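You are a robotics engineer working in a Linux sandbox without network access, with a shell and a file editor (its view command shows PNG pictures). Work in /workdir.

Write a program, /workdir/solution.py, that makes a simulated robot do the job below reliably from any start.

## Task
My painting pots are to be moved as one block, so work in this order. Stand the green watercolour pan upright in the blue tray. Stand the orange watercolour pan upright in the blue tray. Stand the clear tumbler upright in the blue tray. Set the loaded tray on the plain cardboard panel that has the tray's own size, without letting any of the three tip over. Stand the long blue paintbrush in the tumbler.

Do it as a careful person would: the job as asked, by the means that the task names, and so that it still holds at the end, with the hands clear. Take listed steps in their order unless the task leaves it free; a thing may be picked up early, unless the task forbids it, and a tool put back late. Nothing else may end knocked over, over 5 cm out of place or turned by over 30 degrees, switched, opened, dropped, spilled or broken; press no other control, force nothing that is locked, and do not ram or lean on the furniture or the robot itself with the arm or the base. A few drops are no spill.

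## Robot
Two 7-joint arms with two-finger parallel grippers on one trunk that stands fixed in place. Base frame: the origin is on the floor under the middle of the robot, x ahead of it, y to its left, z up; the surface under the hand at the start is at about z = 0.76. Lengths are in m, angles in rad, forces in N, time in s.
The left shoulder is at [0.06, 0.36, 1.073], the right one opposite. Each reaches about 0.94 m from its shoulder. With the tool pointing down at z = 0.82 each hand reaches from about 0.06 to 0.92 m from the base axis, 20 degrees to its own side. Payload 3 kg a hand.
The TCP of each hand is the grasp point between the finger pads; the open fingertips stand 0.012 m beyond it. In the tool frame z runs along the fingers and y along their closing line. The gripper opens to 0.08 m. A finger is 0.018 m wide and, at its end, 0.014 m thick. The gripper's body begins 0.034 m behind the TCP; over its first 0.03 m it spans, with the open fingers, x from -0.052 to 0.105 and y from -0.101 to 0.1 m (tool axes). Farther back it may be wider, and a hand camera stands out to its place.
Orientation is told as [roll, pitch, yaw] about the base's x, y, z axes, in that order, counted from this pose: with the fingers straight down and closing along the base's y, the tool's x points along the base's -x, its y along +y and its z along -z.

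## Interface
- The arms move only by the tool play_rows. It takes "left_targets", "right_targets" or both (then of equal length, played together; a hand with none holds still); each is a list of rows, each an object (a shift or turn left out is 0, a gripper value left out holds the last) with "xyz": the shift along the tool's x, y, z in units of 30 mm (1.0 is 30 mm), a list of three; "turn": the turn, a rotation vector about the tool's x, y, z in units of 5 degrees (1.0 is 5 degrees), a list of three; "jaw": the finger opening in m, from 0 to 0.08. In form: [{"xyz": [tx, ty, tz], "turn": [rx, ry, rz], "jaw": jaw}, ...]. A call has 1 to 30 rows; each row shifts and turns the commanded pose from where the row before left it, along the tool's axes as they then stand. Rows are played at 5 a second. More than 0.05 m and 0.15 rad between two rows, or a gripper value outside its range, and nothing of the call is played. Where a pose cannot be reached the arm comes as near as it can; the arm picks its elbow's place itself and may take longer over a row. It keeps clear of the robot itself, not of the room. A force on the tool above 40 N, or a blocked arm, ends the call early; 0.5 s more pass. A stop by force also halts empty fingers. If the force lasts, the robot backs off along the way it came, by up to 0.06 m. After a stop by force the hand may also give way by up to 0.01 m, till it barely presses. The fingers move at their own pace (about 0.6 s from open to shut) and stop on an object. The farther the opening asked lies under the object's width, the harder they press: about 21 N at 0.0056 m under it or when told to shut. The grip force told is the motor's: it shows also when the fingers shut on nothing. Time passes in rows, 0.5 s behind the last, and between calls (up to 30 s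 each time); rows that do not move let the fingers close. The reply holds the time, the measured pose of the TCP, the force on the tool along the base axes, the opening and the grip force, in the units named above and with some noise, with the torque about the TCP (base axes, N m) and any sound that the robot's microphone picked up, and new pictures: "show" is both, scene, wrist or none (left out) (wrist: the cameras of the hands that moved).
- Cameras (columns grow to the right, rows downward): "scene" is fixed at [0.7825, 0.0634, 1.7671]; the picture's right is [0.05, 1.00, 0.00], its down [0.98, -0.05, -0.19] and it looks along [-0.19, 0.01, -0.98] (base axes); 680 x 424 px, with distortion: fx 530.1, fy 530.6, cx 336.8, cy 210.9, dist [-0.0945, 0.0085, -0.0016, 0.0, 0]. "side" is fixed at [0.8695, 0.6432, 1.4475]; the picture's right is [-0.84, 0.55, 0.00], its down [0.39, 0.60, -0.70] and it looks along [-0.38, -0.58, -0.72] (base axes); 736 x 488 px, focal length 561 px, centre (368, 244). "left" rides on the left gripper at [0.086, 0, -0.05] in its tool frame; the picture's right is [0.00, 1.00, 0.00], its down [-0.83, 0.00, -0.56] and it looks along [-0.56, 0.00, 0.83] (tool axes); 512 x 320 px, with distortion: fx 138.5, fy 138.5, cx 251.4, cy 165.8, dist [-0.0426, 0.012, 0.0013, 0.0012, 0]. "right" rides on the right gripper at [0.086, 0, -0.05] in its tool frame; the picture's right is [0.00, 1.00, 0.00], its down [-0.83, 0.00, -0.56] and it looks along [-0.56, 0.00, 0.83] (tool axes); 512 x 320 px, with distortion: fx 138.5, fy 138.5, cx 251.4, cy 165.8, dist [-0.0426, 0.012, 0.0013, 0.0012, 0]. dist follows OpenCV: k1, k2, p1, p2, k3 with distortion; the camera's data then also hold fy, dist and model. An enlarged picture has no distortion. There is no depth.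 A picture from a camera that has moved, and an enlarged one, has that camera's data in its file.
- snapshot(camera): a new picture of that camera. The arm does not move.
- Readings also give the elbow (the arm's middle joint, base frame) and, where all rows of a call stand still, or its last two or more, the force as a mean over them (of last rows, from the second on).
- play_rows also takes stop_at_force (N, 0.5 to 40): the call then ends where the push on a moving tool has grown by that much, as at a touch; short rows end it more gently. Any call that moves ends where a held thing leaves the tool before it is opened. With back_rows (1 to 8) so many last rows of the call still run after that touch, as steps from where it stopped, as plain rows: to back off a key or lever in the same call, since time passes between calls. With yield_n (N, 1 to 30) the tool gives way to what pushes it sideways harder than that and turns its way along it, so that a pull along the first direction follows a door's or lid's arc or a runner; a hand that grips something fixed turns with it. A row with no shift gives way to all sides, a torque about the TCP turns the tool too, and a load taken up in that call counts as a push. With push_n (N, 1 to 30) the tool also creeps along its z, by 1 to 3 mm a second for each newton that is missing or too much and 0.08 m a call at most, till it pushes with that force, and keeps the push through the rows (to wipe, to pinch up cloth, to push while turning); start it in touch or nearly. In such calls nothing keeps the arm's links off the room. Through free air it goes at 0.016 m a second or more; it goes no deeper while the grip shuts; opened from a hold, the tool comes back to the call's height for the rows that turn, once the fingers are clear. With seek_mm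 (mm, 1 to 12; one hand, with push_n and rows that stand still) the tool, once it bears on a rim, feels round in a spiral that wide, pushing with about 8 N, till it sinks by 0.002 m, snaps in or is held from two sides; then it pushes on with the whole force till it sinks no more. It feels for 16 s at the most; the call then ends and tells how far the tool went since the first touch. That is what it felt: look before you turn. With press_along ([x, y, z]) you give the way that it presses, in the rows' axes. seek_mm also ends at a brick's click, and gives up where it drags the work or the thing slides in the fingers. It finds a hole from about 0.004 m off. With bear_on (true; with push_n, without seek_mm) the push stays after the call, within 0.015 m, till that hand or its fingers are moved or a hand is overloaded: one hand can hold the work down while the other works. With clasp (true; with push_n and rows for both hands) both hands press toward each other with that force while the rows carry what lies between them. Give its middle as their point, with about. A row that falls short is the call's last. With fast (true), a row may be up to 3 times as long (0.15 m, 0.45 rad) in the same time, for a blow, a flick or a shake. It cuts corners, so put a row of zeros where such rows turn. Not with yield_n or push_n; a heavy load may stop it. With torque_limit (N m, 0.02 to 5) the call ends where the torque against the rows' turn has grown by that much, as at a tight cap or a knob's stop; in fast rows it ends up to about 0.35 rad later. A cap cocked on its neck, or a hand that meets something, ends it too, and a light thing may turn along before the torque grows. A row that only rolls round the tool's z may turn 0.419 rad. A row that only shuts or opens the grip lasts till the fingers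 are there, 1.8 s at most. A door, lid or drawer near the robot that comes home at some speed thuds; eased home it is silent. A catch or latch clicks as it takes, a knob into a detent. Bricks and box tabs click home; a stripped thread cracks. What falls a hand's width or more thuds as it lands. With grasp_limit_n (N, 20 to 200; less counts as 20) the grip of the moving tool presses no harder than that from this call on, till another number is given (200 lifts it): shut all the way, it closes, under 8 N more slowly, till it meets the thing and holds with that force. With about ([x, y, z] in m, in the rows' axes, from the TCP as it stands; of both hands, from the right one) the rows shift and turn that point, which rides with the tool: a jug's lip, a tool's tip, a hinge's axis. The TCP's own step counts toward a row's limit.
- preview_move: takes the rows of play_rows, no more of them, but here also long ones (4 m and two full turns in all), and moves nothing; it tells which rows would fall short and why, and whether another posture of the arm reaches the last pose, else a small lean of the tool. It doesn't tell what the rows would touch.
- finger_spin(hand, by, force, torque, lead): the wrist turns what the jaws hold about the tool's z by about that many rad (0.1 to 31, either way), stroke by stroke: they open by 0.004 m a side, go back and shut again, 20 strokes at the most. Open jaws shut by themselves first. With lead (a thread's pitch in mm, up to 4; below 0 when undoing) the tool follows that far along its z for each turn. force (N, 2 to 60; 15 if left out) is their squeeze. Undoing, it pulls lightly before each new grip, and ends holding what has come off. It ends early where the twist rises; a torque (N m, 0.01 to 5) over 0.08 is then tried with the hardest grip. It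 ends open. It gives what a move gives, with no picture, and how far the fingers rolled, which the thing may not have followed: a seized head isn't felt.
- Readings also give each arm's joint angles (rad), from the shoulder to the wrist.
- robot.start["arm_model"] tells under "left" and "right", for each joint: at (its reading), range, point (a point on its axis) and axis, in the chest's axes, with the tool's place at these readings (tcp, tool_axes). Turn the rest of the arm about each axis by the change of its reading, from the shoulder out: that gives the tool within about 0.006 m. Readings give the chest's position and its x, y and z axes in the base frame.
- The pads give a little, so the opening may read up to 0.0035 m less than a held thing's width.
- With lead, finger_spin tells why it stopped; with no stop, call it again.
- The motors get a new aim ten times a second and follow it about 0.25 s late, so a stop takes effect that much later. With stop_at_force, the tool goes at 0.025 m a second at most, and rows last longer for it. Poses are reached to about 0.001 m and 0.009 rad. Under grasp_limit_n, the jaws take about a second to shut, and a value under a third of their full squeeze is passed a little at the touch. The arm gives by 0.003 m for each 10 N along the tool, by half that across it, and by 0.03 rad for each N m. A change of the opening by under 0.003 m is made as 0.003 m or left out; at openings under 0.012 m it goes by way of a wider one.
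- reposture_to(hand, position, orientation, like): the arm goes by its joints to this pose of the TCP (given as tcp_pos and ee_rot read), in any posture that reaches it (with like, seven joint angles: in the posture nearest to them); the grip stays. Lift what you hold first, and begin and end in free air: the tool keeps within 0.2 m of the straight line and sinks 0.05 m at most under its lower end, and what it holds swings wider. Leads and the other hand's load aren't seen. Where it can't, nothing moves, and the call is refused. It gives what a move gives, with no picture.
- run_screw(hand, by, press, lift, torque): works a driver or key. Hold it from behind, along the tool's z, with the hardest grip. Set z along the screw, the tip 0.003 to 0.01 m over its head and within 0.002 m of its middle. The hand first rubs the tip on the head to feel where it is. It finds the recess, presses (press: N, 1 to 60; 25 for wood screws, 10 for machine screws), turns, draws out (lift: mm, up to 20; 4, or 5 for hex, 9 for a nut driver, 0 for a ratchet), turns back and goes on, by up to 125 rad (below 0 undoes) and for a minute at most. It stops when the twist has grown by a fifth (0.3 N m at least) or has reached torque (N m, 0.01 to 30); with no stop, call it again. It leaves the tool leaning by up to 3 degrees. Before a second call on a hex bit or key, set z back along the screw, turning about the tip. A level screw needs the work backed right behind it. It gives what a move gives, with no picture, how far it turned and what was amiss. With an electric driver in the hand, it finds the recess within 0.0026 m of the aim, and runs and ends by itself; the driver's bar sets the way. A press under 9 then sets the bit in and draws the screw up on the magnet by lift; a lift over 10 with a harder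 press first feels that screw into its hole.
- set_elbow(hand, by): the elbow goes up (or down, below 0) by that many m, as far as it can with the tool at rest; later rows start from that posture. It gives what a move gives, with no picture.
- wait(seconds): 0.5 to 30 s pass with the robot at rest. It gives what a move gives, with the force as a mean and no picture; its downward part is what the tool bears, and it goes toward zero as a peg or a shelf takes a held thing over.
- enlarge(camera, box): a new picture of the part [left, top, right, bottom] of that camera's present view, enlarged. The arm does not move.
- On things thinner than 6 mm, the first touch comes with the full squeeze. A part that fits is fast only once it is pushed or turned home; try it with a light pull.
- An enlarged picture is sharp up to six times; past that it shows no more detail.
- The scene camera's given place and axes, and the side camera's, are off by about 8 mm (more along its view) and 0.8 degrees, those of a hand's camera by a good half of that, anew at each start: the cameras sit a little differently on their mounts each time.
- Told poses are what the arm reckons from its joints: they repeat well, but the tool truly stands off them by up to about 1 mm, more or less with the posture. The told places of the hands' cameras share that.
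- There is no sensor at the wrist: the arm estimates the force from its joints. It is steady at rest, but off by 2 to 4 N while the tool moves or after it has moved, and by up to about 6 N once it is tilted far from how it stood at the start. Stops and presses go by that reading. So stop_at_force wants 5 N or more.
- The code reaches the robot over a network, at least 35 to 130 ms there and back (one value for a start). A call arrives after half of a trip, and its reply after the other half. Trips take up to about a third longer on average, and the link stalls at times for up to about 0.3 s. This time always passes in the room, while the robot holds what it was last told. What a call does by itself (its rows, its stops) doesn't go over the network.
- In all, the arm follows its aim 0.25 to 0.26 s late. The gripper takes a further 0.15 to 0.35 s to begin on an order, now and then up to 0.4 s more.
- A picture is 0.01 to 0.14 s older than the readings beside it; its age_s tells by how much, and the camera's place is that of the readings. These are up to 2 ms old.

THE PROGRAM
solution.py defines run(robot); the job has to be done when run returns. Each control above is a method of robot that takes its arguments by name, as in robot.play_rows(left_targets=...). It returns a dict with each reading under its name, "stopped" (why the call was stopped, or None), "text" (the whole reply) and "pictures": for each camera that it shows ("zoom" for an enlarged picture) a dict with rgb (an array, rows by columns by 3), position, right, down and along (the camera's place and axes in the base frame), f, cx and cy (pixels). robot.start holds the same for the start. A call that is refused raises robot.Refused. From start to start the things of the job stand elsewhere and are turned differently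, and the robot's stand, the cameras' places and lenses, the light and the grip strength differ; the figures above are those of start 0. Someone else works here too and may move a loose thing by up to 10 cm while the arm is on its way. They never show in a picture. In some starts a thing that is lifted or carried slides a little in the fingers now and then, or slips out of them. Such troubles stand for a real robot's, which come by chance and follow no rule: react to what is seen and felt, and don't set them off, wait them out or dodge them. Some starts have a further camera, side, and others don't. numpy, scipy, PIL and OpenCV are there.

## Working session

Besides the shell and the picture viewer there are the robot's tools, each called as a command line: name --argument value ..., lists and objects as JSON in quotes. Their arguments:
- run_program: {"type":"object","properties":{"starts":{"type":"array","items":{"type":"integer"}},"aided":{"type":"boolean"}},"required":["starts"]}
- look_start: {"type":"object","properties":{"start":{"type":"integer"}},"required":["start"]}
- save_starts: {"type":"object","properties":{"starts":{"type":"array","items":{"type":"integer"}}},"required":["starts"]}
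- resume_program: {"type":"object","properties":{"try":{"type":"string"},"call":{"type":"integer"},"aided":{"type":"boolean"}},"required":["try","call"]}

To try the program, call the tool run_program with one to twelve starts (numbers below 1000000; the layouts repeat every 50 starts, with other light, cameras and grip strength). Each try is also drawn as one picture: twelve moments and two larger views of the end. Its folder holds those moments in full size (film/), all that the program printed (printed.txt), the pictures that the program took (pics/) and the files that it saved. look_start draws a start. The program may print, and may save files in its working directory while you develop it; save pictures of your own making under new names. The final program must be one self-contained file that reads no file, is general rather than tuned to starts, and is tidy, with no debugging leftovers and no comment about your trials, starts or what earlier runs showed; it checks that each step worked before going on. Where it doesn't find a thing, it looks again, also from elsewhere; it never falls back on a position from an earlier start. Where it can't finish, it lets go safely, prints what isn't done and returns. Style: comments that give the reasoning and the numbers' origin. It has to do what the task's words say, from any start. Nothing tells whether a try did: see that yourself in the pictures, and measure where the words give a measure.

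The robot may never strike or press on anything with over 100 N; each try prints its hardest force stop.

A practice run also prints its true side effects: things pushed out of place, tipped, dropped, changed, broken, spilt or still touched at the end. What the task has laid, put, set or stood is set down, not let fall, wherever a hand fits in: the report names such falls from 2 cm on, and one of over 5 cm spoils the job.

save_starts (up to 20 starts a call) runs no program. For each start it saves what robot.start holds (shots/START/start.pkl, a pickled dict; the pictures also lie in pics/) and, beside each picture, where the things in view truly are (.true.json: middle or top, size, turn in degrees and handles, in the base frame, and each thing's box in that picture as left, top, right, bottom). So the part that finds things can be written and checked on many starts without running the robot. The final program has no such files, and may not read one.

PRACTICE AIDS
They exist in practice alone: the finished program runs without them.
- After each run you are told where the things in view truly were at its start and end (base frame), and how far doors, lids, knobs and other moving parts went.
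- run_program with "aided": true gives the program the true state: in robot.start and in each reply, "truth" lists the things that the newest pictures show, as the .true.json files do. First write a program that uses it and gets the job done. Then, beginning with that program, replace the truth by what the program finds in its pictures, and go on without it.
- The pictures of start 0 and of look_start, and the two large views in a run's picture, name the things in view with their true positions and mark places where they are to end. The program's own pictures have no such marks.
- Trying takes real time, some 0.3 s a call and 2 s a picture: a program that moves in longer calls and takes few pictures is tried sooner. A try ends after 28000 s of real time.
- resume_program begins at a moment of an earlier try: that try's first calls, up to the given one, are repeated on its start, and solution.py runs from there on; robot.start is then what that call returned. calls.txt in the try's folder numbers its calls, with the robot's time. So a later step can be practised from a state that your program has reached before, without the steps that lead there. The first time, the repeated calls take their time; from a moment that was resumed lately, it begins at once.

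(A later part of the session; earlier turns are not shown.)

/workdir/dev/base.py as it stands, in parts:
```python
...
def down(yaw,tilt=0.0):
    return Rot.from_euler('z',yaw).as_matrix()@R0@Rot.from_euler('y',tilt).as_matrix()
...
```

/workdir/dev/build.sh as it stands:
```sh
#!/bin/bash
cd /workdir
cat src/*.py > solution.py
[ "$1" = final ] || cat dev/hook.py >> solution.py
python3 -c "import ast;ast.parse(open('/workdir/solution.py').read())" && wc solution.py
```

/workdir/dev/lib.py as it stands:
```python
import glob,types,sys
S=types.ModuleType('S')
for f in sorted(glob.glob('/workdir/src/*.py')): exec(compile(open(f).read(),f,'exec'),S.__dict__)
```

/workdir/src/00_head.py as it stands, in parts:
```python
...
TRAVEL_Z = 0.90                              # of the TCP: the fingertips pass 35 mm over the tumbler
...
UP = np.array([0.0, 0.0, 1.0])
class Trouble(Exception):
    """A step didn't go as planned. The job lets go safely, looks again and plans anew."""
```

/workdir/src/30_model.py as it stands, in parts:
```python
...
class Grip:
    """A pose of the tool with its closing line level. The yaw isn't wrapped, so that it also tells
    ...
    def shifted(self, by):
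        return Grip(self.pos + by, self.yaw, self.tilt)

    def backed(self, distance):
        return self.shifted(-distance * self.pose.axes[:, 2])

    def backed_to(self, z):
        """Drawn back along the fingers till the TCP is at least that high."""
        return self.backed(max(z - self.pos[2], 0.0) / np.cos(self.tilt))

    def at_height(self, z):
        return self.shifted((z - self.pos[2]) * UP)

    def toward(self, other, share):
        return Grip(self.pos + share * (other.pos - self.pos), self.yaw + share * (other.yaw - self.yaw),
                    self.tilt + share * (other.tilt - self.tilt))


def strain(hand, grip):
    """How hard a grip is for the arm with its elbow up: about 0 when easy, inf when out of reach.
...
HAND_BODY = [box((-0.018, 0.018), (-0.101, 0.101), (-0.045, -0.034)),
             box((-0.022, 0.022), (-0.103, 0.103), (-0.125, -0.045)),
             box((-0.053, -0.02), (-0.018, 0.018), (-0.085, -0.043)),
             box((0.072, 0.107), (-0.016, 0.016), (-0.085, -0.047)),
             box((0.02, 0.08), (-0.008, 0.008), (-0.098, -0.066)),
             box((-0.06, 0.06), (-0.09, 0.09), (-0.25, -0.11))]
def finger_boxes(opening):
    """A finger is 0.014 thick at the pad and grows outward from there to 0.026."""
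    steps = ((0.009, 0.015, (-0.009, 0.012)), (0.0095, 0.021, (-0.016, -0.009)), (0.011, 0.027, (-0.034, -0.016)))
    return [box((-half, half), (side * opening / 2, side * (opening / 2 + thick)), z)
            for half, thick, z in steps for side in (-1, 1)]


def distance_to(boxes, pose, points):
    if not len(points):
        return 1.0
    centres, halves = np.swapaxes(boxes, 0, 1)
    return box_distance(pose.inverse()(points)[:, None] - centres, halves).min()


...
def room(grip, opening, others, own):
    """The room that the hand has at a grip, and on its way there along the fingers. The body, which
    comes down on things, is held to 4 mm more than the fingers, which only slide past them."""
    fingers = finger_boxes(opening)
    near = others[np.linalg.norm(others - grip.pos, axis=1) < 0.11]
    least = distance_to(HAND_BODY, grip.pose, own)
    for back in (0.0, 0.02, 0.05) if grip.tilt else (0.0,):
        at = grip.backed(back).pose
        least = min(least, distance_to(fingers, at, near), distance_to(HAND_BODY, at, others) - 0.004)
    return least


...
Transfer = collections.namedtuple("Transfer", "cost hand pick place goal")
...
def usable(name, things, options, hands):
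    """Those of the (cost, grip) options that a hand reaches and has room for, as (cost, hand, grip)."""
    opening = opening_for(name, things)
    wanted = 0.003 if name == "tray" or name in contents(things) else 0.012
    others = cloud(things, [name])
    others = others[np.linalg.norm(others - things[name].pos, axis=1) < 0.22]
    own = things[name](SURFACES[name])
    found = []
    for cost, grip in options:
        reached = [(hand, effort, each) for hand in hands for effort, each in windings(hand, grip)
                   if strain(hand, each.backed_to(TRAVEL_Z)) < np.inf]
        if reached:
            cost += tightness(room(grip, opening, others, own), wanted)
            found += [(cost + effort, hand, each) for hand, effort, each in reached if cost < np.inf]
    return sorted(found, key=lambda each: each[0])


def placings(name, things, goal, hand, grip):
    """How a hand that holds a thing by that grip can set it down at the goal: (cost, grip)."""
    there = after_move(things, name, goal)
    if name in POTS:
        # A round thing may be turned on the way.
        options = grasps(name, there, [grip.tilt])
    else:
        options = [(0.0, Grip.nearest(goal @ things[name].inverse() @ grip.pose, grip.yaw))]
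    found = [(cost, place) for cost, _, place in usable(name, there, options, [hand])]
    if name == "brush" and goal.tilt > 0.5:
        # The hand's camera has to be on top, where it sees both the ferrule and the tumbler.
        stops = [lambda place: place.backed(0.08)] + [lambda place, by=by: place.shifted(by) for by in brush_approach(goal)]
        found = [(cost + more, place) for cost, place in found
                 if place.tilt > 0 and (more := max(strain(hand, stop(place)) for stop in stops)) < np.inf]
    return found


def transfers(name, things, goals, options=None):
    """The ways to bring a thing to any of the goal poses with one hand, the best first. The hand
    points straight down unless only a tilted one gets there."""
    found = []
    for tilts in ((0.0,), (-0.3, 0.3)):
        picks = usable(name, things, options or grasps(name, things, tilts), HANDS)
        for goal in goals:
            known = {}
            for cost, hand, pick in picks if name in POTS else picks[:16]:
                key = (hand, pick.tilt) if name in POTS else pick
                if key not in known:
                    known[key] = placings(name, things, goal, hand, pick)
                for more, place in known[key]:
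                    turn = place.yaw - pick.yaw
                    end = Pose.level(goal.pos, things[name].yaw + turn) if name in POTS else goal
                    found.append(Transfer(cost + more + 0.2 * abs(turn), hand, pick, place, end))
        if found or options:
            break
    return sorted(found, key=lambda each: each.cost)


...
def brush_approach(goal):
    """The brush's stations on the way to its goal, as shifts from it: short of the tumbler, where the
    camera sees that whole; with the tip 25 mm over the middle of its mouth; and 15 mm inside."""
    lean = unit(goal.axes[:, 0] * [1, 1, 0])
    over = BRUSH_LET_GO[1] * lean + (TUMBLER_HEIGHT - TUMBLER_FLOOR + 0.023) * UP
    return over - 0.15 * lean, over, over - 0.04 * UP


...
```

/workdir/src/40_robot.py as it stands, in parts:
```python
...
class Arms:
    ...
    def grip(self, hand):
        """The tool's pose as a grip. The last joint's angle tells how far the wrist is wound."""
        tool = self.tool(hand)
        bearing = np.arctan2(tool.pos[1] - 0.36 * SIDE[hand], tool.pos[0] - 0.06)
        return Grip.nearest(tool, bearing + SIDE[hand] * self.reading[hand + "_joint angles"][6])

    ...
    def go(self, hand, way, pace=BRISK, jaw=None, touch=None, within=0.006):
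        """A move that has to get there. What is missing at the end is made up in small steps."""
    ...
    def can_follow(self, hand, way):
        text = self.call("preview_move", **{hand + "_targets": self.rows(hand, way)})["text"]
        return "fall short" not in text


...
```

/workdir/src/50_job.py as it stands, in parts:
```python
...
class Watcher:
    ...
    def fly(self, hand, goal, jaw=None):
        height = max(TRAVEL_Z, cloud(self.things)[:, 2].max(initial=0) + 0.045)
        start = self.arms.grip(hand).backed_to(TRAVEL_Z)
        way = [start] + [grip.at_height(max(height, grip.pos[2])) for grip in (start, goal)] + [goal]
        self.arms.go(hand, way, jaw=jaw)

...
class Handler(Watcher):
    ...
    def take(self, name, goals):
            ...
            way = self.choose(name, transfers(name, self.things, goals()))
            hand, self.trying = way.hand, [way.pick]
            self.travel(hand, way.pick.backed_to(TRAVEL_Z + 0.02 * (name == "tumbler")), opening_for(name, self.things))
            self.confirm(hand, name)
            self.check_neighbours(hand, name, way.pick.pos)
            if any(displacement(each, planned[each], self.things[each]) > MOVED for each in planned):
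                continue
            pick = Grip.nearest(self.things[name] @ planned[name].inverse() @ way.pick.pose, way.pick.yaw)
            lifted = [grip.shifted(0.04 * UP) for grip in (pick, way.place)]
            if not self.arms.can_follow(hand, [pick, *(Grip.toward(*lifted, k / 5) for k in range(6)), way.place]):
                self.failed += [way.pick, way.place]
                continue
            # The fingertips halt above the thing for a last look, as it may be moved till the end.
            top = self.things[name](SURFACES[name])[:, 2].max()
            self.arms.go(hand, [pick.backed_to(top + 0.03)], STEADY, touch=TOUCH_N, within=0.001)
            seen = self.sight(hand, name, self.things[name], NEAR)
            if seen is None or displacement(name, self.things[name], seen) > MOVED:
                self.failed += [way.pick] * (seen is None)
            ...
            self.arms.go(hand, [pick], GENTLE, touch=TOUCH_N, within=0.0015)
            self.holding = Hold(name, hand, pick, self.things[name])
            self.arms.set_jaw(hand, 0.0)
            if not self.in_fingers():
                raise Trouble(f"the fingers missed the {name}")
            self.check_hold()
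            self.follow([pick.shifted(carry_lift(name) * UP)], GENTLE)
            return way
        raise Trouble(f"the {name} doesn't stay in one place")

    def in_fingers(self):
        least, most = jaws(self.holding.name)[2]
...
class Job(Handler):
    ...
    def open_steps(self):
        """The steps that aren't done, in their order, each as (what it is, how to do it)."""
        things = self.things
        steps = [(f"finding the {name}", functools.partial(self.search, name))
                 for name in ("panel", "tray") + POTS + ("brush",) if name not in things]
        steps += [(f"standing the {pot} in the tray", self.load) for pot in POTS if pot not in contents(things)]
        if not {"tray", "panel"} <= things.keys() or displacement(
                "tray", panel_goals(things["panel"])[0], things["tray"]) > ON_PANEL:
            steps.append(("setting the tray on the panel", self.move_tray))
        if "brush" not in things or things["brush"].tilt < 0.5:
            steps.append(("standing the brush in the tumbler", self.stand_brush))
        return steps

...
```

```bash
cd /workdir && grep -n "backed" src/*.py && python3 - <<'EOF'
p='src/30_model.py'; s=open(p).read()
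s=s.replace('''    def backed_to(self, z):
        """Drawn back along the fingers till the TCP is at least that high."""
        return self.backed(max(z - self.pos[2], 0.0) / np.cos(self.tilt))

    def at_height(self, z):
        return self.shifted((z - self.pos[2]) * UP)
''','''    def at_height(self, z):
        return self.shifted((z - self.pos[2]) * UP)

    def raised_to(self, z):
        return self.at_height(max(z, self.pos[2]))
''')
s=s.replace('''    """The room that the hand has at a grip, and on its way there along the fingers. The body, which
    comes down on things, is held to 4 mm more than the fingers, which only slide past them."""
    fingers = finger_boxes(opening)
    near = others[np.linalg.norm(others - grip.pos, axis=1) < 0.11]
    least = distance_to(HAND_BODY, grip.pose, own)
    for back in (0.0, 0.02, 0.05) if grip.tilt else (0.0,):
        at = grip.backed(back).pose
        least = min(least, distance_to(fingers, at, near), distance_to(HAND_BODY, at, others) - 0.004)
    return least
''','''    """The room that the hand has at a grip; nothing overhangs, so it has as much on its way down. The
    body, which comes down on things, is held to 4 mm more than the fingers, which slide past them."""
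    near = others[np.linalg.norm(others - grip.pos, axis=1) < 0.11]
    return min(distance_to(finger_boxes(opening), grip.pose, near), distance_to(HAND_BODY, grip.pose, own),
               distance_to(HAND_BODY, grip.pose, others) - 0.004)
''')
s=s.replace("each.backed_to(TRAVEL_Z)","each.raised_to(TRAVEL_Z)")
s=s.replace('''                    found.append(Transfer(cost + more + 0.2 * abs(turn), hand, pick, place, end))
''','''                    if pick.tilt or place.tilt:
                        # A tilted hand swings its wrist out as it turns.
                        more += max(strain(hand, pick.toward(place, k / 6).shifted(0.03 * UP)) for k in range(1, 6))
                    if more < np.inf:
                        found.append(Transfer(cost + more + 0.25 * abs(turn), hand, pick, place, end))
''')
open(p,'w').write(s)
p='src/50_job.py'; s=open(p).read()
s=s.replace('''        start = self.arms.grip(hand).backed_to(TRAVEL_Z)
        way = [start] + [grip.at_height(max(height, grip.pos[2])) for grip in (start, goal)] + [goal]
        self.arms.go(hand, way, jaw=jaw)''','''        self.arms.go(hand, [self.arms.grip(hand).raised_to(height), goal.raised_to(height), goal], jaw=jaw)''')
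s=s.replace("backed_to","raised_to")
open(p,'w').write(s)
EOF
python3 dev/t7.py | cut -c1-170
```

```text
src/30_model.py:28:    def backed(self, distance):
src/30_model.py:31:    def backed_to(self, z):
src/30_model.py:33:        return self.backed(max(z - self.pos[2], 0.0) / np.cos(self.tilt))
src/30_model.py:147:        at = grip.backed(back).pose
src/30_model.py:308:                   if strain(hand, each.backed_to(TRAVEL_Z)) < np.inf]
src/30_model.py:326:        stops = [lambda place: place.backed(0.08)] + [lambda place, by=by: place.shifted(by) for by in brush_approach(goal)]
src/50_job.py:54:        start = self.arms.grip(hand).backed_to(TRAVEL_Z)
src/50_job.py:240:            self.travel(hand, way.pick.backed_to(TRAVEL_Z + 0.02 * (name == "tumbler")), opening_for(name, self.things))
src/50_job.py:252:            self.arms.go(hand, [pick.backed_to(top + 0.03)], STEADY, touch=TOUCH_N, within=0.001)
src/50_job.py:387:        self.arms.go(hand, [self.arms.grip(hand).backed_to(TRAVEL_Z + 0.03)], STEADY)
src/50_job.py:480:        self.arms.go(hand, [place.backed(0.08)], STEADY)
0.0 {'green pan': [-46.5, -4.0], 'orange pan': [-6.4, 21.5], 'tumbler': [37.5, -12.5]} [-0.0075  1.     -1.    ]
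0.0 {'green pan': [-6.4, 21.5], 'orange pan': [-46.5, -4.0], 'tumbler': [37.5, -12.5]} [-0.0075  1.     -1.    ]
3.8 {'green pan': [-7.2, -21.3], 'orange pan': [-28.7, 21.3], 'tumbler': [37.3, 12.3]} [-0.0455  1.     -1.    ]
3.8 {'green pan': [-28.7, 21.3], 'orange pan': [-7.2, -21.3], 'tumbler': [37.3, 12.3]} [-0.0455  1.     -1.    ]
0.24141788482666016
0 9.0 [[46, 4], [6, -21], [-37, 12]] 9.3 tray left 6.4 yaw -0.1->0.8 | brush left 1.2 -1.7,0.0->-3.4,1.13 0.3
1 8.5 [[7, 21], [29, -21], [-37, -12]] 8.6 tray left 6.1 yaw 0.3->1.6 | brush right 0.0 1.8,0.0->1.8,1.13 0.4
2 6.1 [[-46, -4], [-6, 21], [37, -12]] 1.4 tray left 3.8 yaw 1.5->0.9 | brush right 0.0 2.0,0.0->1.8,1.13 0.4
3 6.5 [[-46, 4], [-6, -21], [37, 12]] 1.3 tray right 4.6 yaw 3.5->1.8 | brush right 0.1 1.6,0.0->1.8,1.13 0.4
4 5.4 [[-46, 4], [-6, -21], [37, 12]] 2.3 tray right 3.8 yaw -0.5->-1.2 | brush right 0.6 1.6,0.0->1.6,1.13 0.4
5 9.5 [[-6, -21], [-46, 4], [37, 12]] 5.8 tray right 4.6 yaw 3.1->0.4 | brush right 0.0 1.9,0.0->1.8,1.13 0.3
6 6.6 [[-46, 4], [-6, -21], [37, 12]] 1.6 tray right 4.3 yaw -1.2->1.2 | brush right 0.0 1.2,0.0->1.3,1.13 0.5
7 7.1 [[46, -4], [6, 21], [-37, -12]] 2.0 tray right 3.9 yaw 0.2->0.1 | brush right 1.5 2.0,0.0->1.8,1.13 0.4
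8 5.7 [[46, 4], [6, -21], [-37, 12]] 1.0 tray right 4.1 yaw 1.3->-0.5 | brush right 0.6 1.6,0.0->1.6,1.13 0.4
9 9.0 [[-46, 4], [-6, -21], [37, 12]] 4.9 tray right 4.5 yaw -1.0->-1.5 | brush left 2.5 -2.1,0.0->-3.1,1.13 0.3
10 4.9 [[46, -4], [6, 21], [-37, -12]] 2.7 tray right 3.7 yaw -1.4->-1.2 | brush right 0.8 3.4,0.0->1.0,1.13 0.4
11 7.3 [[-46, 4], [-6, -21], [37, 12]] 1.4 tray right 4.4 yaw 0.1->0.5 | brush right 1.6 3.3,0.0->1.3,1.13 0.4
12 5.8 [[-46, 4], [-6, -21], [37, 12]] 1.0 tray right 4.5 yaw 3.2->0.8 | brush NONE 0.3
13 7.6 [[7, -21], [29, 21], [-37, 12]] 4.4 tray right 4.7 yaw 3.1->1.7 | brush right 0.7 1.4,0.0->1.3,1.13 0.4
14 5.5 [[-46, 4], [-6, -21], [37, 12]] 2.4 tray left 4.0 yaw -1.0->-2.3 | brush left 1.9 -1.6,0.0->-2.6,1.13 0.5
15 5.8 [[-46, 4], [-6, -21], [37, 12]] 1.5 tray right 4.1 yaw 3.1->2.1 | brush right 1.2 -1.3,0.0->-1.6,1.13 0.4
16 5.2 [[-6, -21], [-46, 4], [37, 12]] 1.2 tray right 3.8 yaw -1.2->-1.7 | brush NONE 0.4
17 6.1 [[-46, 4], [-6, -21], [37, 12]] 2.0 tray right 5.0 yaw -1.6->0.1 | brush right 0.5 1.2,0.0->1.0,1.13 0.5
18 5.1 [[46, -4], [6, 21], [-37, -12]] 2.6 tray right 3.7 yaw -1.3->-1.0 | brush NONE 0.5
19 8.6 [[46, -4], [6, 21], [-37, -12]] 9.7 tray right 4.4 yaw -1.5->-0.3 | brush right 1.9 -1.3,0.0->-1.3,1.13 0.4
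20 7.9 [[46, 4], [6, -21], [-37, 12]] 2.2 tray left 4.6 yaw -1.7->-3.6 | brush left 1.0 -2.1,0.0->-3.4,1.13 0.5
21 9.3 [[6, -21], [46, 4], [-37, 12]] 7.0 tray right 4.7 yaw 3.0->0.3 | brush right 1.4 -1.4,0.0->-1.6,1.13 0.3
22 5.1 [[46, -4], [6, 21], [-37, -12]] 1.8 tray right 3.8 yaw -0.1->0.6 | brush right 0.0 1.6,0.0->1.6,1.13 0.4
23 5.7 [[46, -4], [6, 21], [-37, -12]] 1.8 tray right 3.7 yaw 1.4->1.5 | brush right 1.6 1.7,0.0->1.6,1.13 0.5
24 5.5 [[46, -4], [6, 21], [-37, -12]] 1.2 tray right 3.7 yaw -1.0->-1.0 | brush left 2.2 -1.6,0.0->-3.4,1.13 0.3
25 7.3 [[46, -4], [6, 21], [-37, -12]] 1.3 tray right 5.3 yaw 3.3->-0.0 | brush right 0.9 1.8,0.0->1.8,1.13 0.4
26 4.9 [[46, -4], [6, 21], [-37, -12]] 1.3 tray right 4.1 yaw 0.1->-1.2 | brush right 0.7 1.2,0.0->1.3,1.13 0.4
27 6.4 [[-46, -4], [-6, 21], [37, -12]] 3.3 tray right 5.0 yaw 2.9->0.5 | brush right 0.1 1.6,0.0->1.8,1.13 0.3
28 7.7 [[7, 21], [29, -21], [-37, -12]] 1.7 tray left 6.3 yaw -1.6->-3.9 | brush NONE 0.5
29 6.6 [[46, 4], [6, -21], [-37, 12]] 2.5 tray left 4.1 yaw -1.5->-3.3 | brush right 1.0 1.7,0.0->1.8,1.13 0.5
```

```bash
cd /workdir && python3 - <<'EOF'
p='src/30_model.py'; s=open(p).read()
a=s.index("    found = [(cost, place) for cost, _, place in usable(name, there, options, [hand])]")
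b=s.index("def transfers(")
s=s[:a]+'''    # Over the tumbler the hand's camera has to be on top, where it sees both ferrule and tumbler.
    return [(cost, place) for cost, _, place in usable(name, there, options, [hand])
            if place.tilt > 0 or not is_standing(goal)]


def is_standing(brush):
    return brush.tilt > 0.5


def route(pick, place, goal):
    """Grips that stand for the hand's way from the pick on."""
    if is_standing(goal):
        stations = [place.shifted(by) for by in brush_approach(goal)] + [place, place.backed(0.08)]
    else:
        stations = [place.shifted(0.03 * UP), place]
    return [pick.shifted(0.03 * UP).toward(stations[0], k / 6) for k in range(6)] + stations


'''+s[b:]
s=s.replace('''                        more += max(strain(hand, pick.toward(place, k / 6).shifted(0.03 * UP)) for k in range(1, 6))''','''                        more += max(strain(hand, grip) for grip in route(pick, place, goal))''')
open(p,'w').write(s)
p='src/50_job.py'; s=open(p).read()
s=s.replace('''            lifted = [grip.shifted(0.04 * UP) for grip in (pick, way.place)]
            if not self.arms.can_follow(hand, [pick, *(Grip.toward(*lifted, k / 5) for k in range(6)), way.place]):''','''            if not self.arms.can_follow(hand, [pick, *route(pick, way.place, way.goal)]):''')
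s=s.replace('''"brush" not in things or things["brush"].tilt < 0.5''','''"brush" not in things or not is_standing(things["brush"])''')
s=s.replace('''raise Trouble(f"the {name} doesn't stay in one place")

    def in_fingers''','''raise Trouble(f"the {name} keeps moving or can't be reached")

    def in_fingers''')
open(p,'w').write(s)
EOF
python3 dev/t7.py | cut -d'|' -f2 | tail -30 | paste - - -; dev/build.sh dev
```

```text
 brush left 1.5 -1.7,0.0->-3.4,1.13 0.3	 brush right 0.0 1.8,0.0->1.8,1.13 0.4	 brush right 0.0 2.0,0.0->1.8,1.13 0.5
 brush right 0.1 1.6,0.0->1.8,1.13 0.5	 brush right 1.0 1.6,0.0->1.6,1.13 0.5	 brush right 0.0 1.9,0.0->1.8,1.13 0.4
 brush right 0.0 1.2,0.0->1.3,1.13 0.5	 brush right 1.9 2.0,0.0->2.1,1.13 0.4	 brush right 1.0 1.6,0.0->1.6,1.13 0.4
 brush left 2.1 -2.1,0.0->-3.1,1.13 0.4	 brush right 0.6 3.4,0.0->1.3,1.13 0.5	 brush right 1.4 3.3,0.0->1.0,1.13 0.4
 brush NONE 0.5	 brush right 1.1 1.4,0.0->1.3,1.13 0.5	 brush left 3.1 -1.6,0.0->-2.6,1.13 0.4
 brush right 1.8 -1.3,0.0->-1.3,1.13 0.2	 brush NONE 0.5	 brush right 0.7 1.2,0.0->1.0,1.13 0.5
 brush NONE 0.5	 brush right 2.8 -1.3,0.0->-1.3,1.13 0.4	 brush left 1.0 -2.1,0.0->-3.4,1.13 0.5
 brush right 2.2 -1.4,0.0->-1.3,1.13 0.2	 brush right 0.0 1.6,0.0->1.6,1.13 0.4	 brush right 2.4 1.7,0.0->1.6,1.13 0.5
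 brush left 2.0 -1.6,0.0->-3.4,1.13 0.3	 brush right 1.5 1.8,0.0->1.8,1.13 0.3	 brush right 1.0 1.2,0.0->1.3,1.13 0.5
 brush right 0.1 1.6,0.0->1.8,1.13 0.3	 brush NONE 0.4	 brush right 1.7 1.7,0.0->1.8,1.13 0.4
 1824 11090 92126 solution.py
```

run_program --starts '[27,28,0,1,16,18,19,20,21,24]' --aided true

```text
start 27: the program ran to its end; ended at 233 s after 154 calls; force stops 0; side effects: none; picture: runs/013_start27/film.png
truly, at the start (base frame, m): green watercolour pan middle [0.761, 0.322, 0.769], turned -180.0 degrees; parts tray top [0.727, 0.025, 0.764], turned -13.0 degrees; orange watercolour pan middle [0.655, 0.285, 0.769], turned 180.0 degrees; tumbler middle [0.703, -0.124, 0.802], turned -178.0 degrees; parts tray middle [0.727, 0.025, 0.775], turned -13.0 degrees; cardboard panel top [0.728, -0.245, 0.763], turned 29.0 degrees; art brush middle [0.6, 0.0, 0.765], turned -90.0 degrees; water glass top [0.703, -0.124, 0.772], turned -178.0 degrees; cardboard panel middle [0.728, -0.245, 0.761], turned 29.0 degrees; cardboard trimming middle [0.828, -0.07, 0.761], turned -82.0 degrees; short craft stick middle [0.905, -0.265, 0.761], turned 0.0 degrees; cardboard cash card middle [0.85, 0.235, 0.761], turned -95.0 degrees; cardboard strip middle [0.855, 0.34, 0.761], turned -2.0 degrees; glue rod middle [0.877, -0.345, 0.763], turned -92.0 degrees; short bamboo peg middle [0.9, -0.295, 0.762], turned -8.0 degrees; cardboard trimming middle [0.835, 0.005, 0.761], turned -102.0 degrees
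truly, at the end (base frame, m): green watercolour pan middle [0.767, -0.22, 0.776], turned 41.0 degrees; parts tray top [0.729, -0.245, 0.767], turned -151.0 degrees; orange watercolour pan middle [0.745, -0.264, 0.776], turned 41.0 degrees; tumbler middle [0.688, -0.252, 0.809], turned 42.0 degrees; parts tray middle [0.729, -0.245, 0.778], turned -151.0 degrees; cardboard panel top [0.728, -0.245, 0.763], turned 29.0 degrees; art brush middle [0.699, -0.289, 0.873], turned -75.0 degrees; water glass top [0.688, -0.252, 0.779], turned 42.0 degrees
truly, parts that move: springy stick end turns from 0 (shut) to 12 (open) degrees: -0 at the start, -0 to -0 on the way, -0 at the end; note flap turns from 0 (shut) to 140 (open) degrees: -0 at the start, -0 to -0 on the way, -0 at the end; confirm push button slides from 0 (shut) to 2 (open) mm: -0 at the start, -0 to -0 on the way, -0 at the end; front note roller turns from 0 (shut) to 360 (open) degrees: 0 at the start, 0 to 0 on the way, 0 at the end
Done.
END calls 154 pics 72 clock 232.6 cpu 29

start 28: the program ran to its end; ended at 274 s after 175 calls; force stops 0; side effects: none; picture: runs/013_start28/film.png
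truly, at the start (base frame, m): green watercolour pan middle [0.593, 0.359, 0.769], turned 171.0 degrees; parts tray top [0.72, 0.184, 0.764], turned -94.0 degrees; orange watercolour pan middle [0.661, 0.479, 0.769], turned -88.0 degrees; tumbler middle [0.726, 0.018, 0.802], turned -166.0 degrees; parts tray middle [0.72, 0.184, 0.775], turned -94.0 degrees; cardboard panel top [0.613, -0.345, 0.763], turned -45.0 degrees; art brush middle [0.592, 0.147, 0.765], turned 79.0 degrees; water glass top [0.726, 0.018, 0.772], turned -166.0 degrees; cardboard cash card middle [0.85, 0.335, 0.761], turned -95.0 degrees; cardboard strip middle [0.855, 0.44, 0.761], turned -2.0 degrees; cardboard cash card middle [0.865, 0.225, 0.761], turned -82.0 degrees; cardboard trimming middle [0.835, 0.105, 0.761], turned -102.0 degrees; cardboard panel middle [0.613, -0.345, 0.761], turned -45.0 degrees; cardboard trimming middle [0.87, 0.135, 0.761], turned -55.0 degrees; card banknote middle [0.855, 0.555, 0.76], turned -86.0 degrees; cardboard trimming middle [0.828, 0.03, 0.761], turned -82.0 degrees
truly, at the end (base frame, m): green watercolour pan middle [0.58, -0.341, 0.776], turned 41.0 degrees; parts tray top [0.616, -0.346, 0.767], turned 136.0 degrees; orange watercolour pan middle [0.624, -0.326, 0.776], turned 136.0 degrees; tumbler middle [0.633, -0.379, 0.809], turned 66.0 degrees; parts tray middle [0.616, -0.346, 0.778], turned 136.0 degrees; cardboard panel top [0.613, -0.345, 0.763], turned -45.0 degrees; art brush middle [0.635, -0.418, 0.873], turned -88.0 degrees; water glass top [0.633, -0.379, 0.779], turned 66.0 degrees; cardboard panel middle [0.613, -0.345, 0.761], turned -45.0 degrees
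truly, parts that move: springy stick end turns from 0 (shut) to 12 (open) degrees: -0 at the start, -0 to -0 on the way, -0 at the end; note flap turns from 0 (shut) to 140 (open) degrees: -0 at the start, -0 to -0 on the way, -0 at the end
Done.
END calls 175 pics 72 clock 274.2 cpu 33

start 0: the program ran to its end; ended at 264 s after 159 calls; force stops 0; side effects: none; picture: runs/013_start0/film.png
truly, at the start (base frame, m): green watercolour pan middle [0.74, 0.35, 0.769], turned -90.0 degrees; parts tray top [0.714, 0.1, 0.764], turned -6.0 degrees; orange watercolour pan middle [0.567, 0.357, 0.769], turned -170.0 degrees; tumbler middle [0.765, -0.034, 0.802], turned -17.0 degrees; parts tray middle [0.714, 0.1, 0.775], turned -6.0 degrees; cardboard panel top [0.624, -0.259, 0.763], turned 46.0 degrees; art brush middle [0.577, 0.16, 0.765], turned 80.0 degrees; water glass top [0.765, -0.034, 0.772], turned -17.0 degrees; cardboard panel middle [0.624, -0.259, 0.761], turned 46.0 degrees; cardboard trimming middle [0.828, 0.03, 0.761], turned -82.0 degrees; short craft stick middle [0.905, -0.165, 0.761], turned 0.0 degrees; glue rod middle [0.877, -0.245, 0.763], turned -92.0 degrees; glue rod middle [0.879, -0.27, 0.763], turned -89.0 degrees; short bamboo peg middle [0.9, -0.195, 0.762], turned -8.0 degrees; springy stick end middle [0.919, -0.165, 0.761], turned to -0.0 degrees (shut 0.0, open 12.0)
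truly, at the end (base frame, m): green watercolour pan middle [0.651, -0.224, 0.776], turned -26.0 degrees; parts tray top [0.624, -0.26, 0.767], turned 46.0 degrees; orange watercolour pan middle [0.643, -0.271, 0.776], turned -112.0 degrees; tumbler middle [0.586, -0.277, 0.809], turned 41.0 degrees; parts tray middle [0.624, -0.26, 0.778], turned 46.0 degrees; cardboard panel top [0.624, -0.259, 0.763], turned 46.0 degrees; art brush middle [0.624, -0.283, 0.873], turned -11.0 degrees; water glass top [0.586, -0.277, 0.779], turned 41.0 degrees; cardboard panel middle [0.624, -0.259, 0.761], turned 46.0 degrees
truly, parts that move: springy stick end turns from 0 (shut) to 12 (open) degrees: -0 at the start, -0 to -0 on the way, -0 at the end; front note roller turns from 0 (shut) to 360 (open) degrees: 0 at the start, 0 to 0 on the way, 0 at the end
Done.
END calls 159 pics 72 clock 263.9 cpu 44

start 1: the program ran to its end; ended at 224 s after 138 calls; force stops 0; side effects: none; picture: runs/013_start1/film.png
truly, at the start (base frame, m): green watercolour pan middle [0.568, 0.445, 0.769], turned -9.0 degrees; parts tray top [0.687, 0.17, 0.764], turned 15.0 degrees; orange watercolour pan middle [0.647, 0.335, 0.769], turned -180.0 degrees; tumbler middle [0.717, -0.099, 0.802], turned 45.0 degrees; parts tray middle [0.687, 0.17, 0.775], turned 15.0 degrees; cardboard panel top [0.586, -0.175, 0.763], turned 93.0 degrees; art brush middle [0.532, 0.188, 0.765], turned -79.0 degrees; water glass top [0.717, -0.099, 0.772], turned 45.0 degrees; cardboard panel middle [0.586, -0.175, 0.761], turned 93.0 degrees; cardboard trimming middle [0.778, -0.02, 0.761], turned -82.0 degrees; short craft stick middle [0.855, -0.215, 0.761], turned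 0.0 degrees; cardboard trimming middle [0.785, 0.055, 0.761], turned -102.0 degrees; glue rod middle [0.827, -0.295, 0.763], turned -92.0 degrees
truly, at the end (base frame, m): green watercolour pan middle [0.607, -0.143, 0.776], turned 72.0 degrees; parts tray top [0.586, -0.173, 0.767], turned 93.0 degrees; orange watercolour pan middle [0.567, -0.167, 0.776], turned -96.0 degrees; tumbler middle [0.599, -0.208, 0.809], turned 125.0 degrees; parts tray middle [0.586, -0.173, 0.778], turned 93.0 degrees; cardboard panel top [0.586, -0.175, 0.763], turned 93.0 degrees; art brush middle [0.605, -0.246, 0.873], turned -80.0 degrees; water glass top [0.599, -0.208, 0.779], turned 125.0 degrees
truly, parts that move: front note roller turns from 0 (shut) to 360 (open) degrees: 0 at the start, 0 to 0 on the way, 0 at the end; springy stick end turns from 0 (shut) to 12 (open) degrees: -0 at the start, -0 to -0 on the way, -0 at the end; note flap turns from 0 (shut) to 140 (open) degrees: -0 at the start, -0 to -0 on the way, -0 at the end; confirm push button slides from 0 (shut) to 2 (open) mm: -0 at the start, -0 to -0 on the way, -0 at the end
      [19] WRONG brush by 0.0064
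Trouble: the tray isn't where it should be
Done.
END calls 138 pics 63 clock 223.7 cpu 37

start 16: the program ran to its end; ended at 725 s after 311 calls; force stops 0; side effects: none; picture: runs/013_start16/film.png
truly, at the start (base frame, m): green watercolour pan middle [0.564, 0.292, 0.769], turned 175.0 degrees; parts tray top [0.698, 0.066, 0.764], turned 109.0 degrees; orange watercolour pan middle [0.666, 0.189, 0.769], turned 96.0 degrees; tumbler middle [0.573, -0.17, 0.802], turned 51.0 degrees; parts tray middle [0.698, 0.066, 0.775], turned 109.0 degrees; cardboard panel top [0.615, -0.436, 0.763], turned 82.0 degrees; art brush middle [0.583, 0.007, 0.765], turned 84.0 degrees; water glass top [0.573, -0.17, 0.772], turned 51.0 degrees; cardboard cash card middle [0.8, 0.235, 0.761], turned -95.0 degrees; cardboard panel middle [0.615, -0.436, 0.761], turned 82.0 degrees; cardboard cash card middle [0.815, 0.125, 0.761], turned -82.0 degrees; cardboard strip middle [0.805, 0.34, 0.761], turned -2.0 degrees; cardboard trimming middle [0.82, 0.035, 0.761], turned -55.0 degrees; cardboard trimming middle [0.785, 0.005, 0.761], turned -102.0 degrees; blank cardboard key middle [0.882, 0.098, 0.761], turned -98.0 degrees; front note roller middle [0.944, 0.305, 0.792], turned to 0.0 degrees (shut 0.0, open 360.0)
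truly, at the end (base frame, m): green watercolour pan middle [0.637, -0.445, 0.776], turned 150.0 degrees; parts tray top [0.614, -0.436, 0.767], turned 83.0 degrees; orange watercolour pan middle [0.605, -0.482, 0.776], turned 71.0 degrees; tumbler middle [0.607, -0.396, 0.809], turned 26.0 degrees; parts tray middle [0.614, -0.436, 0.778], turned 83.0 degrees; cardboard panel top [0.615, -0.436, 0.763], turned 82.0 degrees; art brush middle [0.568, -0.002, 0.765], turned 60.0 degrees; water glass top [0.606, -0.396, 0.779], turned 26.0 degrees; cardboard panel middle [0.615, -0.436, 0.761], turned 82.0 degrees
truly, parts that move: front note roller turns from 0 (shut) to 360 (open) degrees: 0 at the start, 0 to 0 on the way, 0 at the end; springy stick end turns from 0 (shut) to 12 (open) degrees: -0 at the start, -0 to -0 on the way, -0 at the end
Trouble: the brush has slid
Trouble: the brush has slid
Trouble: the brush has slid
Trouble: the brush has slid
Not done: standing the brush in the tumbler
END calls 311 pics 100 clock 725.0 cpu 37

start 18: the program ran to its end; ended at 657 s after 317 calls; force stops 0; side effects: none; picture: runs/013_start18/film.png
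truly, at the start (base frame, m): green watercolour pan middle [0.666, 0.284, 0.769], turned -94.0 degrees; parts tray top [0.653, 0.052, 0.764], turned -76.0 degrees; orange watercolour pan middle [0.58, 0.252, 0.769], turned -6.0 degrees; tumbler middle [0.66, -0.095, 0.802], turned -32.0 degrees; parts tray middle [0.653, 0.052, 0.775], turned -76.0 degrees; cardboard panel top [0.613, -0.429, 0.763], turned -60.0 degrees; art brush middle [0.536, 0.004, 0.765], turned 107.0 degrees; water glass top [0.66, -0.095, 0.772], turned -32.0 degrees; cardboard trimming middle [0.778, -0.07, 0.761], turned -82.0 degrees; cardboard panel middle [0.613, -0.429, 0.761], turned -60.0 degrees; cardboard trimming middle [0.785, 0.005, 0.761], turned -102.0 degrees; cardboard cash card middle [0.8, 0.235, 0.761], turned -95.0 degrees; short craft stick middle [0.855, -0.265, 0.761], turned 0.0 degrees; cardboard cash card middle [0.815, 0.125, 0.761], turned -82.0 degrees; cardboard trimming middle [0.82, 0.035, 0.761], turned -55.0 degrees; short bamboo peg middle [0.85, -0.295, 0.762], turned -8.0 degrees
truly, at the end (base frame, m): green watercolour pan middle [0.633, -0.47, 0.776], turned -81.0 degrees; parts tray top [0.612, -0.429, 0.767], turned -60.0 degrees; orange watercolour pan middle [0.632, -0.423, 0.776], turned 6.0 degrees; tumbler middle [0.581, -0.402, 0.809], turned -20.0 degrees; parts tray middle [0.612, -0.429, 0.778], turned -60.0 degrees; cardboard panel top [0.613, -0.429, 0.763], turned -60.0 degrees; art brush middle [0.607, -0.375, 0.873], turned 46.0 degrees; water glass top [0.581, -0.402, 0.779], turned -20.0 degrees; cardboard panel middle [0.613, -0.429, 0.761], turned -60.0 degrees
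truly, parts that move: front note roller turns from 0 (shut) to 360 (open) degrees: 0 at the start, 0 to 0 on the way, 0 at the end; springy stick end turns from 0 (shut) to 12 (open) degrees: -0 at the start, -0 to -0 on the way, -0 at the end; confirm push button slides from 0 (shut) to 2 (open) mm: -0 at the start, -0 to -0 on the way, -0 at the end; glue gun trigger slides from 0 (shut) to 9 (open) mm: -0 at the start, -0 to -0 on the way, -0 at the end
Trouble: the brush has slid
Trouble: the brush has slid
Trouble: the brush has slid
Trouble: the brush keeps moving or can't be reached
Done.
END calls 317 pics 104 clock 656.7 cpu 44

start 19: the program ran to its end; ended at 269 s after 163 calls; force stops 0; side effects: none; picture: runs/013_start19/film.png
truly, at the start (base frame, m): green watercolour pan middle [0.72, 0.256, 0.769], turned 81.0 degrees; parts tray top [0.68, 0.133, 0.764], turned -86.0 degrees; orange watercolour pan middle [0.629, 0.272, 0.769], turned -88.0 degrees; tumbler middle [0.65, -0.179, 0.802], turned 57.0 degrees; parts tray middle [0.68, 0.133, 0.775], turned -86.0 degrees; cardboard panel top [0.623, -0.424, 0.763], turned 163.0 degrees; art brush middle [0.536, -0.103, 0.765], turned 105.0 degrees; water glass top [0.65, -0.179, 0.772], turned 57.0 degrees; cardboard panel middle [0.623, -0.424, 0.761], turned 163.0 degrees; cardboard cash card middle [0.8, 0.235, 0.761], turned -95.0 degrees; cardboard cash card middle [0.815, 0.125, 0.761], turned -82.0 degrees; cardboard strip middle [0.805, 0.34, 0.761], turned -2.0 degrees; glue rod middle [0.827, -0.345, 0.763], turned -92.0 degrees; cardboard trimming middle [0.785, 0.005, 0.761], turned -102.0 degrees; cardboard trimming middle [0.82, 0.035, 0.761], turned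 -55.0 degrees; glue rod middle [0.829, -0.37, 0.763], turned -89.0 degrees
truly, at the end (base frame, m): green watercolour pan middle [0.668, -0.441, 0.776], turned 148.0 degrees; parts tray top [0.626, -0.424, 0.767], turned -17.0 degrees; orange watercolour pan middle [0.637, -0.403, 0.776], turned -32.0 degrees; tumbler middle [0.588, -0.426, 0.809], turned 124.0 degrees; parts tray middle [0.626, -0.424, 0.778], turned -17.0 degrees; cardboard panel top [0.623, -0.424, 0.763], turned 163.0 degrees; art brush middle [0.58, -0.388, 0.873], turned 105.0 degrees; water glass top [0.588, -0.426, 0.779], turned 124.0 degrees; cardboard panel middle [0.623, -0.424, 0.761], turned 163.0 degrees
truly, parts that move: front note roller turns from 0 (shut) to 360 (open) degrees: 0 at the start, 0 to 0 on the way, 0 at the end; springy stick end turns from 0 (shut) to 12 (open) degrees: -0 at the start, -0 to -0 on the way, -0 at the end; note flap turns from 0 (shut) to 140 (open) degrees: -0 at the start, -0 to -0 on the way, -0 at the end; confirm push button slides from 0 (shut) to 2 (open) mm: -0 at the start, -0 to -0 on the way, -0 at the end; glue gun trigger slides from 0 (shut) to 9 (open) mm: -0 at the start, -0 to -0 on the way, -0 at the end
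Trouble: the orange pan has slid far
      [149] UNSEEN SLIDE brush [ 0.7 -1.5 -0.1] tilt 5
Done.
END calls 163 pics 73 clock 268.9 cpu 60

start 20: the program ran to its end; ended at 278 s after 167 calls; force stops 0; side effects: none; picture: runs/013_start20/film.png
truly, at the start (base frame, m): green watercolour pan middle [0.57, 0.491, 0.769], turned 8.0 degrees; parts tray top [0.636, 0.197, 0.764], turned -96.0 degrees; orange watercolour pan middle [0.507, 0.35, 0.769], turned 0.0 degrees; tumbler middle [0.62, -0.041, 0.802], turned -157.0 degrees; parts tray middle [0.636, 0.197, 0.775], turned -96.0 degrees; cardboard panel top [0.586, -0.232, 0.763], turned -24.0 degrees; art brush middle [0.49, -0.046, 0.765], turned 60.0 degrees; water glass top [0.62, -0.041, 0.772], turned -157.0 degrees; cardboard panel middle [0.586, -0.232, 0.761], turned -24.0 degrees; short craft stick middle [0.805, -0.165, 0.761], turned 0.0 degrees; glue rod middle [0.777, -0.245, 0.763], turned -92.0 degrees; short bamboo peg middle [0.8, -0.195, 0.762], turned -8.0 degrees; glue rod middle [0.779, -0.27, 0.763], turned -89.0 degrees; springy stick end middle [0.819, -0.165, 0.761], turned to -0.0 degrees (shut 0.0, open 12.0); cardboard trimming middle [0.728, 0.03, 0.761], turned -82.0 degrees; confirm key middle [0.84, -0.021, 0.761], turned -61.0 degrees
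truly, at the end (base frame, m): green watercolour pan middle [0.547, -0.219, 0.776], turned -114.0 degrees; parts tray top [0.588, -0.233, 0.767], turned 156.0 degrees; orange watercolour pan middle [0.591, -0.212, 0.776], turned -108.0 degrees; tumbler middle [0.619, -0.259, 0.809], turned 95.0 degrees; parts tray middle [0.588, -0.233, 0.778], turned 156.0 degrees; cardboard panel top [0.586, -0.232, 0.763], turned -24.0 degrees; art brush middle [0.656, -0.268, 0.873], turned -13.0 degrees; water glass top [0.619, -0.259, 0.779], turned 95.0 degrees; cardboard panel middle [0.586, -0.232, 0.761], turned -24.0 degrees
truly, parts that move: springy stick end turns from 0 (shut) to 12 (open) degrees: -0 at the start, -0 to -0 on the way, -0 at the end; confirm push button slides from 0 (shut) to 2 (open) mm: -0 at the start, -0 to -0 on the way, -0 at the end; front note roller turns from 0 (shut) to 360 (open) degrees: 0 at the start, 0 to 0 on the way, 0 at the end
Trouble: the left hand didn't get where it was sent (stopped in row 4 (left hand): the force on the tool chang
Trouble: the tumbler isn't where it should be
Done.
END calls 167 pics 72 clock 278.4 cpu 33

start 21: the program ran to its end; ended at 280 s after 166 calls; force stops 0; side effects: none; picture: runs/013_start21/film.png
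truly, at the start (base frame, m): green watercolour pan middle [0.691, 0.3, 0.769], turned -96.0 degrees; parts tray top [0.74, 0.073, 0.764], turned 173.0 degrees; orange watercolour pan middle [0.623, 0.172, 0.769], turned 179.0 degrees; tumbler middle [0.716, -0.146, 0.802], turned -62.0 degrees; parts tray middle [0.74, 0.073, 0.775], turned 173.0 degrees; cardboard panel top [0.691, -0.422, 0.763], turned -162.0 degrees; art brush middle [0.599, -0.084, 0.765], turned 98.0 degrees; water glass top [0.716, -0.146, 0.772], turned -62.0 degrees; cardboard panel middle [0.691, -0.422, 0.761], turned -162.0 degrees; cardboard trimming middle [0.828, -0.07, 0.761], turned -82.0 degrees; short craft stick middle [0.905, -0.265, 0.761], turned 0.0 degrees; glue rod middle [0.877, -0.345, 0.763], turned -92.0 degrees; short bamboo peg middle [0.9, -0.295, 0.762], turned -8.0 degrees; glue rod middle [0.879, -0.37, 0.763], turned -89.0 degrees; springy stick end middle [0.919, -0.265, 0.761], turned to -0.0 degrees (shut 0.0, open 12.0); cardboard trimming middle [0.835, 0.005, 0.761], turned -102.0 degrees
truly, at the end (base frame, m): green watercolour pan middle [0.702, -0.437, 0.776], turned 114.0 degrees; parts tray top [0.69, -0.422, 0.767], turned 18.0 degrees; orange watercolour pan middle [0.732, -0.403, 0.776], turned 28.0 degrees; tumbler middle [0.649, -0.42, 0.809], turned 136.0 degrees; parts tray middle [0.69, -0.422, 0.778], turned 18.0 degrees; cardboard panel top [0.691, -0.422, 0.763], turned -162.0 degrees; art brush middle [0.638, -0.383, 0.873], turned 107.0 degrees; water glass top [0.649, -0.42, 0.779], turned 136.0 degrees; cardboard panel middle [0.691, -0.422, 0.761], turned -162.0 degrees
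truly, parts that move: springy stick end turns from 0 (shut) to 12 (open) degrees: -0 at the start, -0 to -0 on the way, -0 at the end; confirm push button slides from 0 (shut) to 2 (open) mm: -0 at the start, -0 to -0 on the way, -0 at the end; glue gun trigger slides from 0 (shut) to 9 (open) mm: -0 at the start, -0 to -0 on the way, -0 at the end
Trouble: the tray isn't where it should be
Trouble (small slide noted) tumbler
      [95] UNSEEN SLIDE tumbler [-1.8  2.  -3.8] tilt 5
Trouble (small slide noted) tumbler
Done.
END calls 166 pics 74 clock 279.6 cpu 60

start 24: the program ran to its end; ended at 261 s after 178 calls; force stops 0; side effects: none; picture: runs/013_start24/film.png
truly, at the start (base frame, m): green watercolour pan middle [0.596, 0.371, 0.769], turned -7.0 degrees; parts tray top [0.704, 0.094, 0.764], turned -56.0 degrees; orange watercolour pan middle [0.66, 0.259, 0.769], turned -179.0 degrees; tumbler middle [0.695, -0.125, 0.802], turned -151.0 degrees; parts tray middle [0.704, 0.094, 0.775], turned -56.0 degrees; cardboard panel top [0.658, -0.318, 0.763], turned 122.0 degrees; art brush middle [0.59, 0.009, 0.765], turned 88.0 degrees; water glass top [0.695, -0.125, 0.772], turned -151.0 degrees; cardboard panel middle [0.658, -0.318, 0.761], turned 122.0 degrees; glue rod middle [0.877, -0.295, 0.763], turned -92.0 degrees; glue rod middle [0.879, -0.32, 0.763], turned -89.0 degrees; short craft stick middle [0.905, -0.215, 0.761], turned 0.0 degrees; short bamboo peg middle [0.9, -0.245, 0.762], turned -8.0 degrees; sanding block middle [0.845, -0.47, 0.775], turned -88.0 degrees; springy stick end middle [0.919, -0.215, 0.761], turned to -0.0 degrees (shut 0.0, open 12.0); cardboard trimming middle [0.828, -0.02,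 0.761], turned -82.0 degrees
truly, at the end (base frame, m): green watercolour pan middle [0.679, -0.362, 0.776], turned -9.0 degrees; parts tray top [0.658, -0.318, 0.767], turned -57.0 degrees; orange watercolour pan middle [0.678, -0.314, 0.776], turned -176.0 degrees; tumbler middle [0.632, -0.29, 0.809], turned -148.0 degrees; parts tray middle [0.658, -0.318, 0.778], turned -57.0 degrees; cardboard panel top [0.658, -0.318, 0.763], turned 122.0 degrees; art brush middle [0.668, -0.304, 0.873], turned -19.0 degrees; water glass top [0.632, -0.29, 0.779], turned -148.0 degrees; cardboard panel middle [0.658, -0.318, 0.761], turned 122.0 degrees
truly, parts that move: springy stick end turns from 0 (shut) to 12 (open) degrees: -0 at the start, -0 to -0 on the way, -0 at the end; front note roller turns from 0 (shut) to 360 (open) degrees: 0 at the start, 0 to 0 on the way, 0 at the end
Trouble: the green pan has left the fingers
Trouble: the tray has slid far
      [160] UNSEEN SLIDE brush [0.6 0.7 0.4] tilt 5
      [162] UNSEEN SLIDE brush [0.5 0.5 0.1] tilt 5
Done.
END calls 178 pics 76 clock 260.5 cpu 37
```

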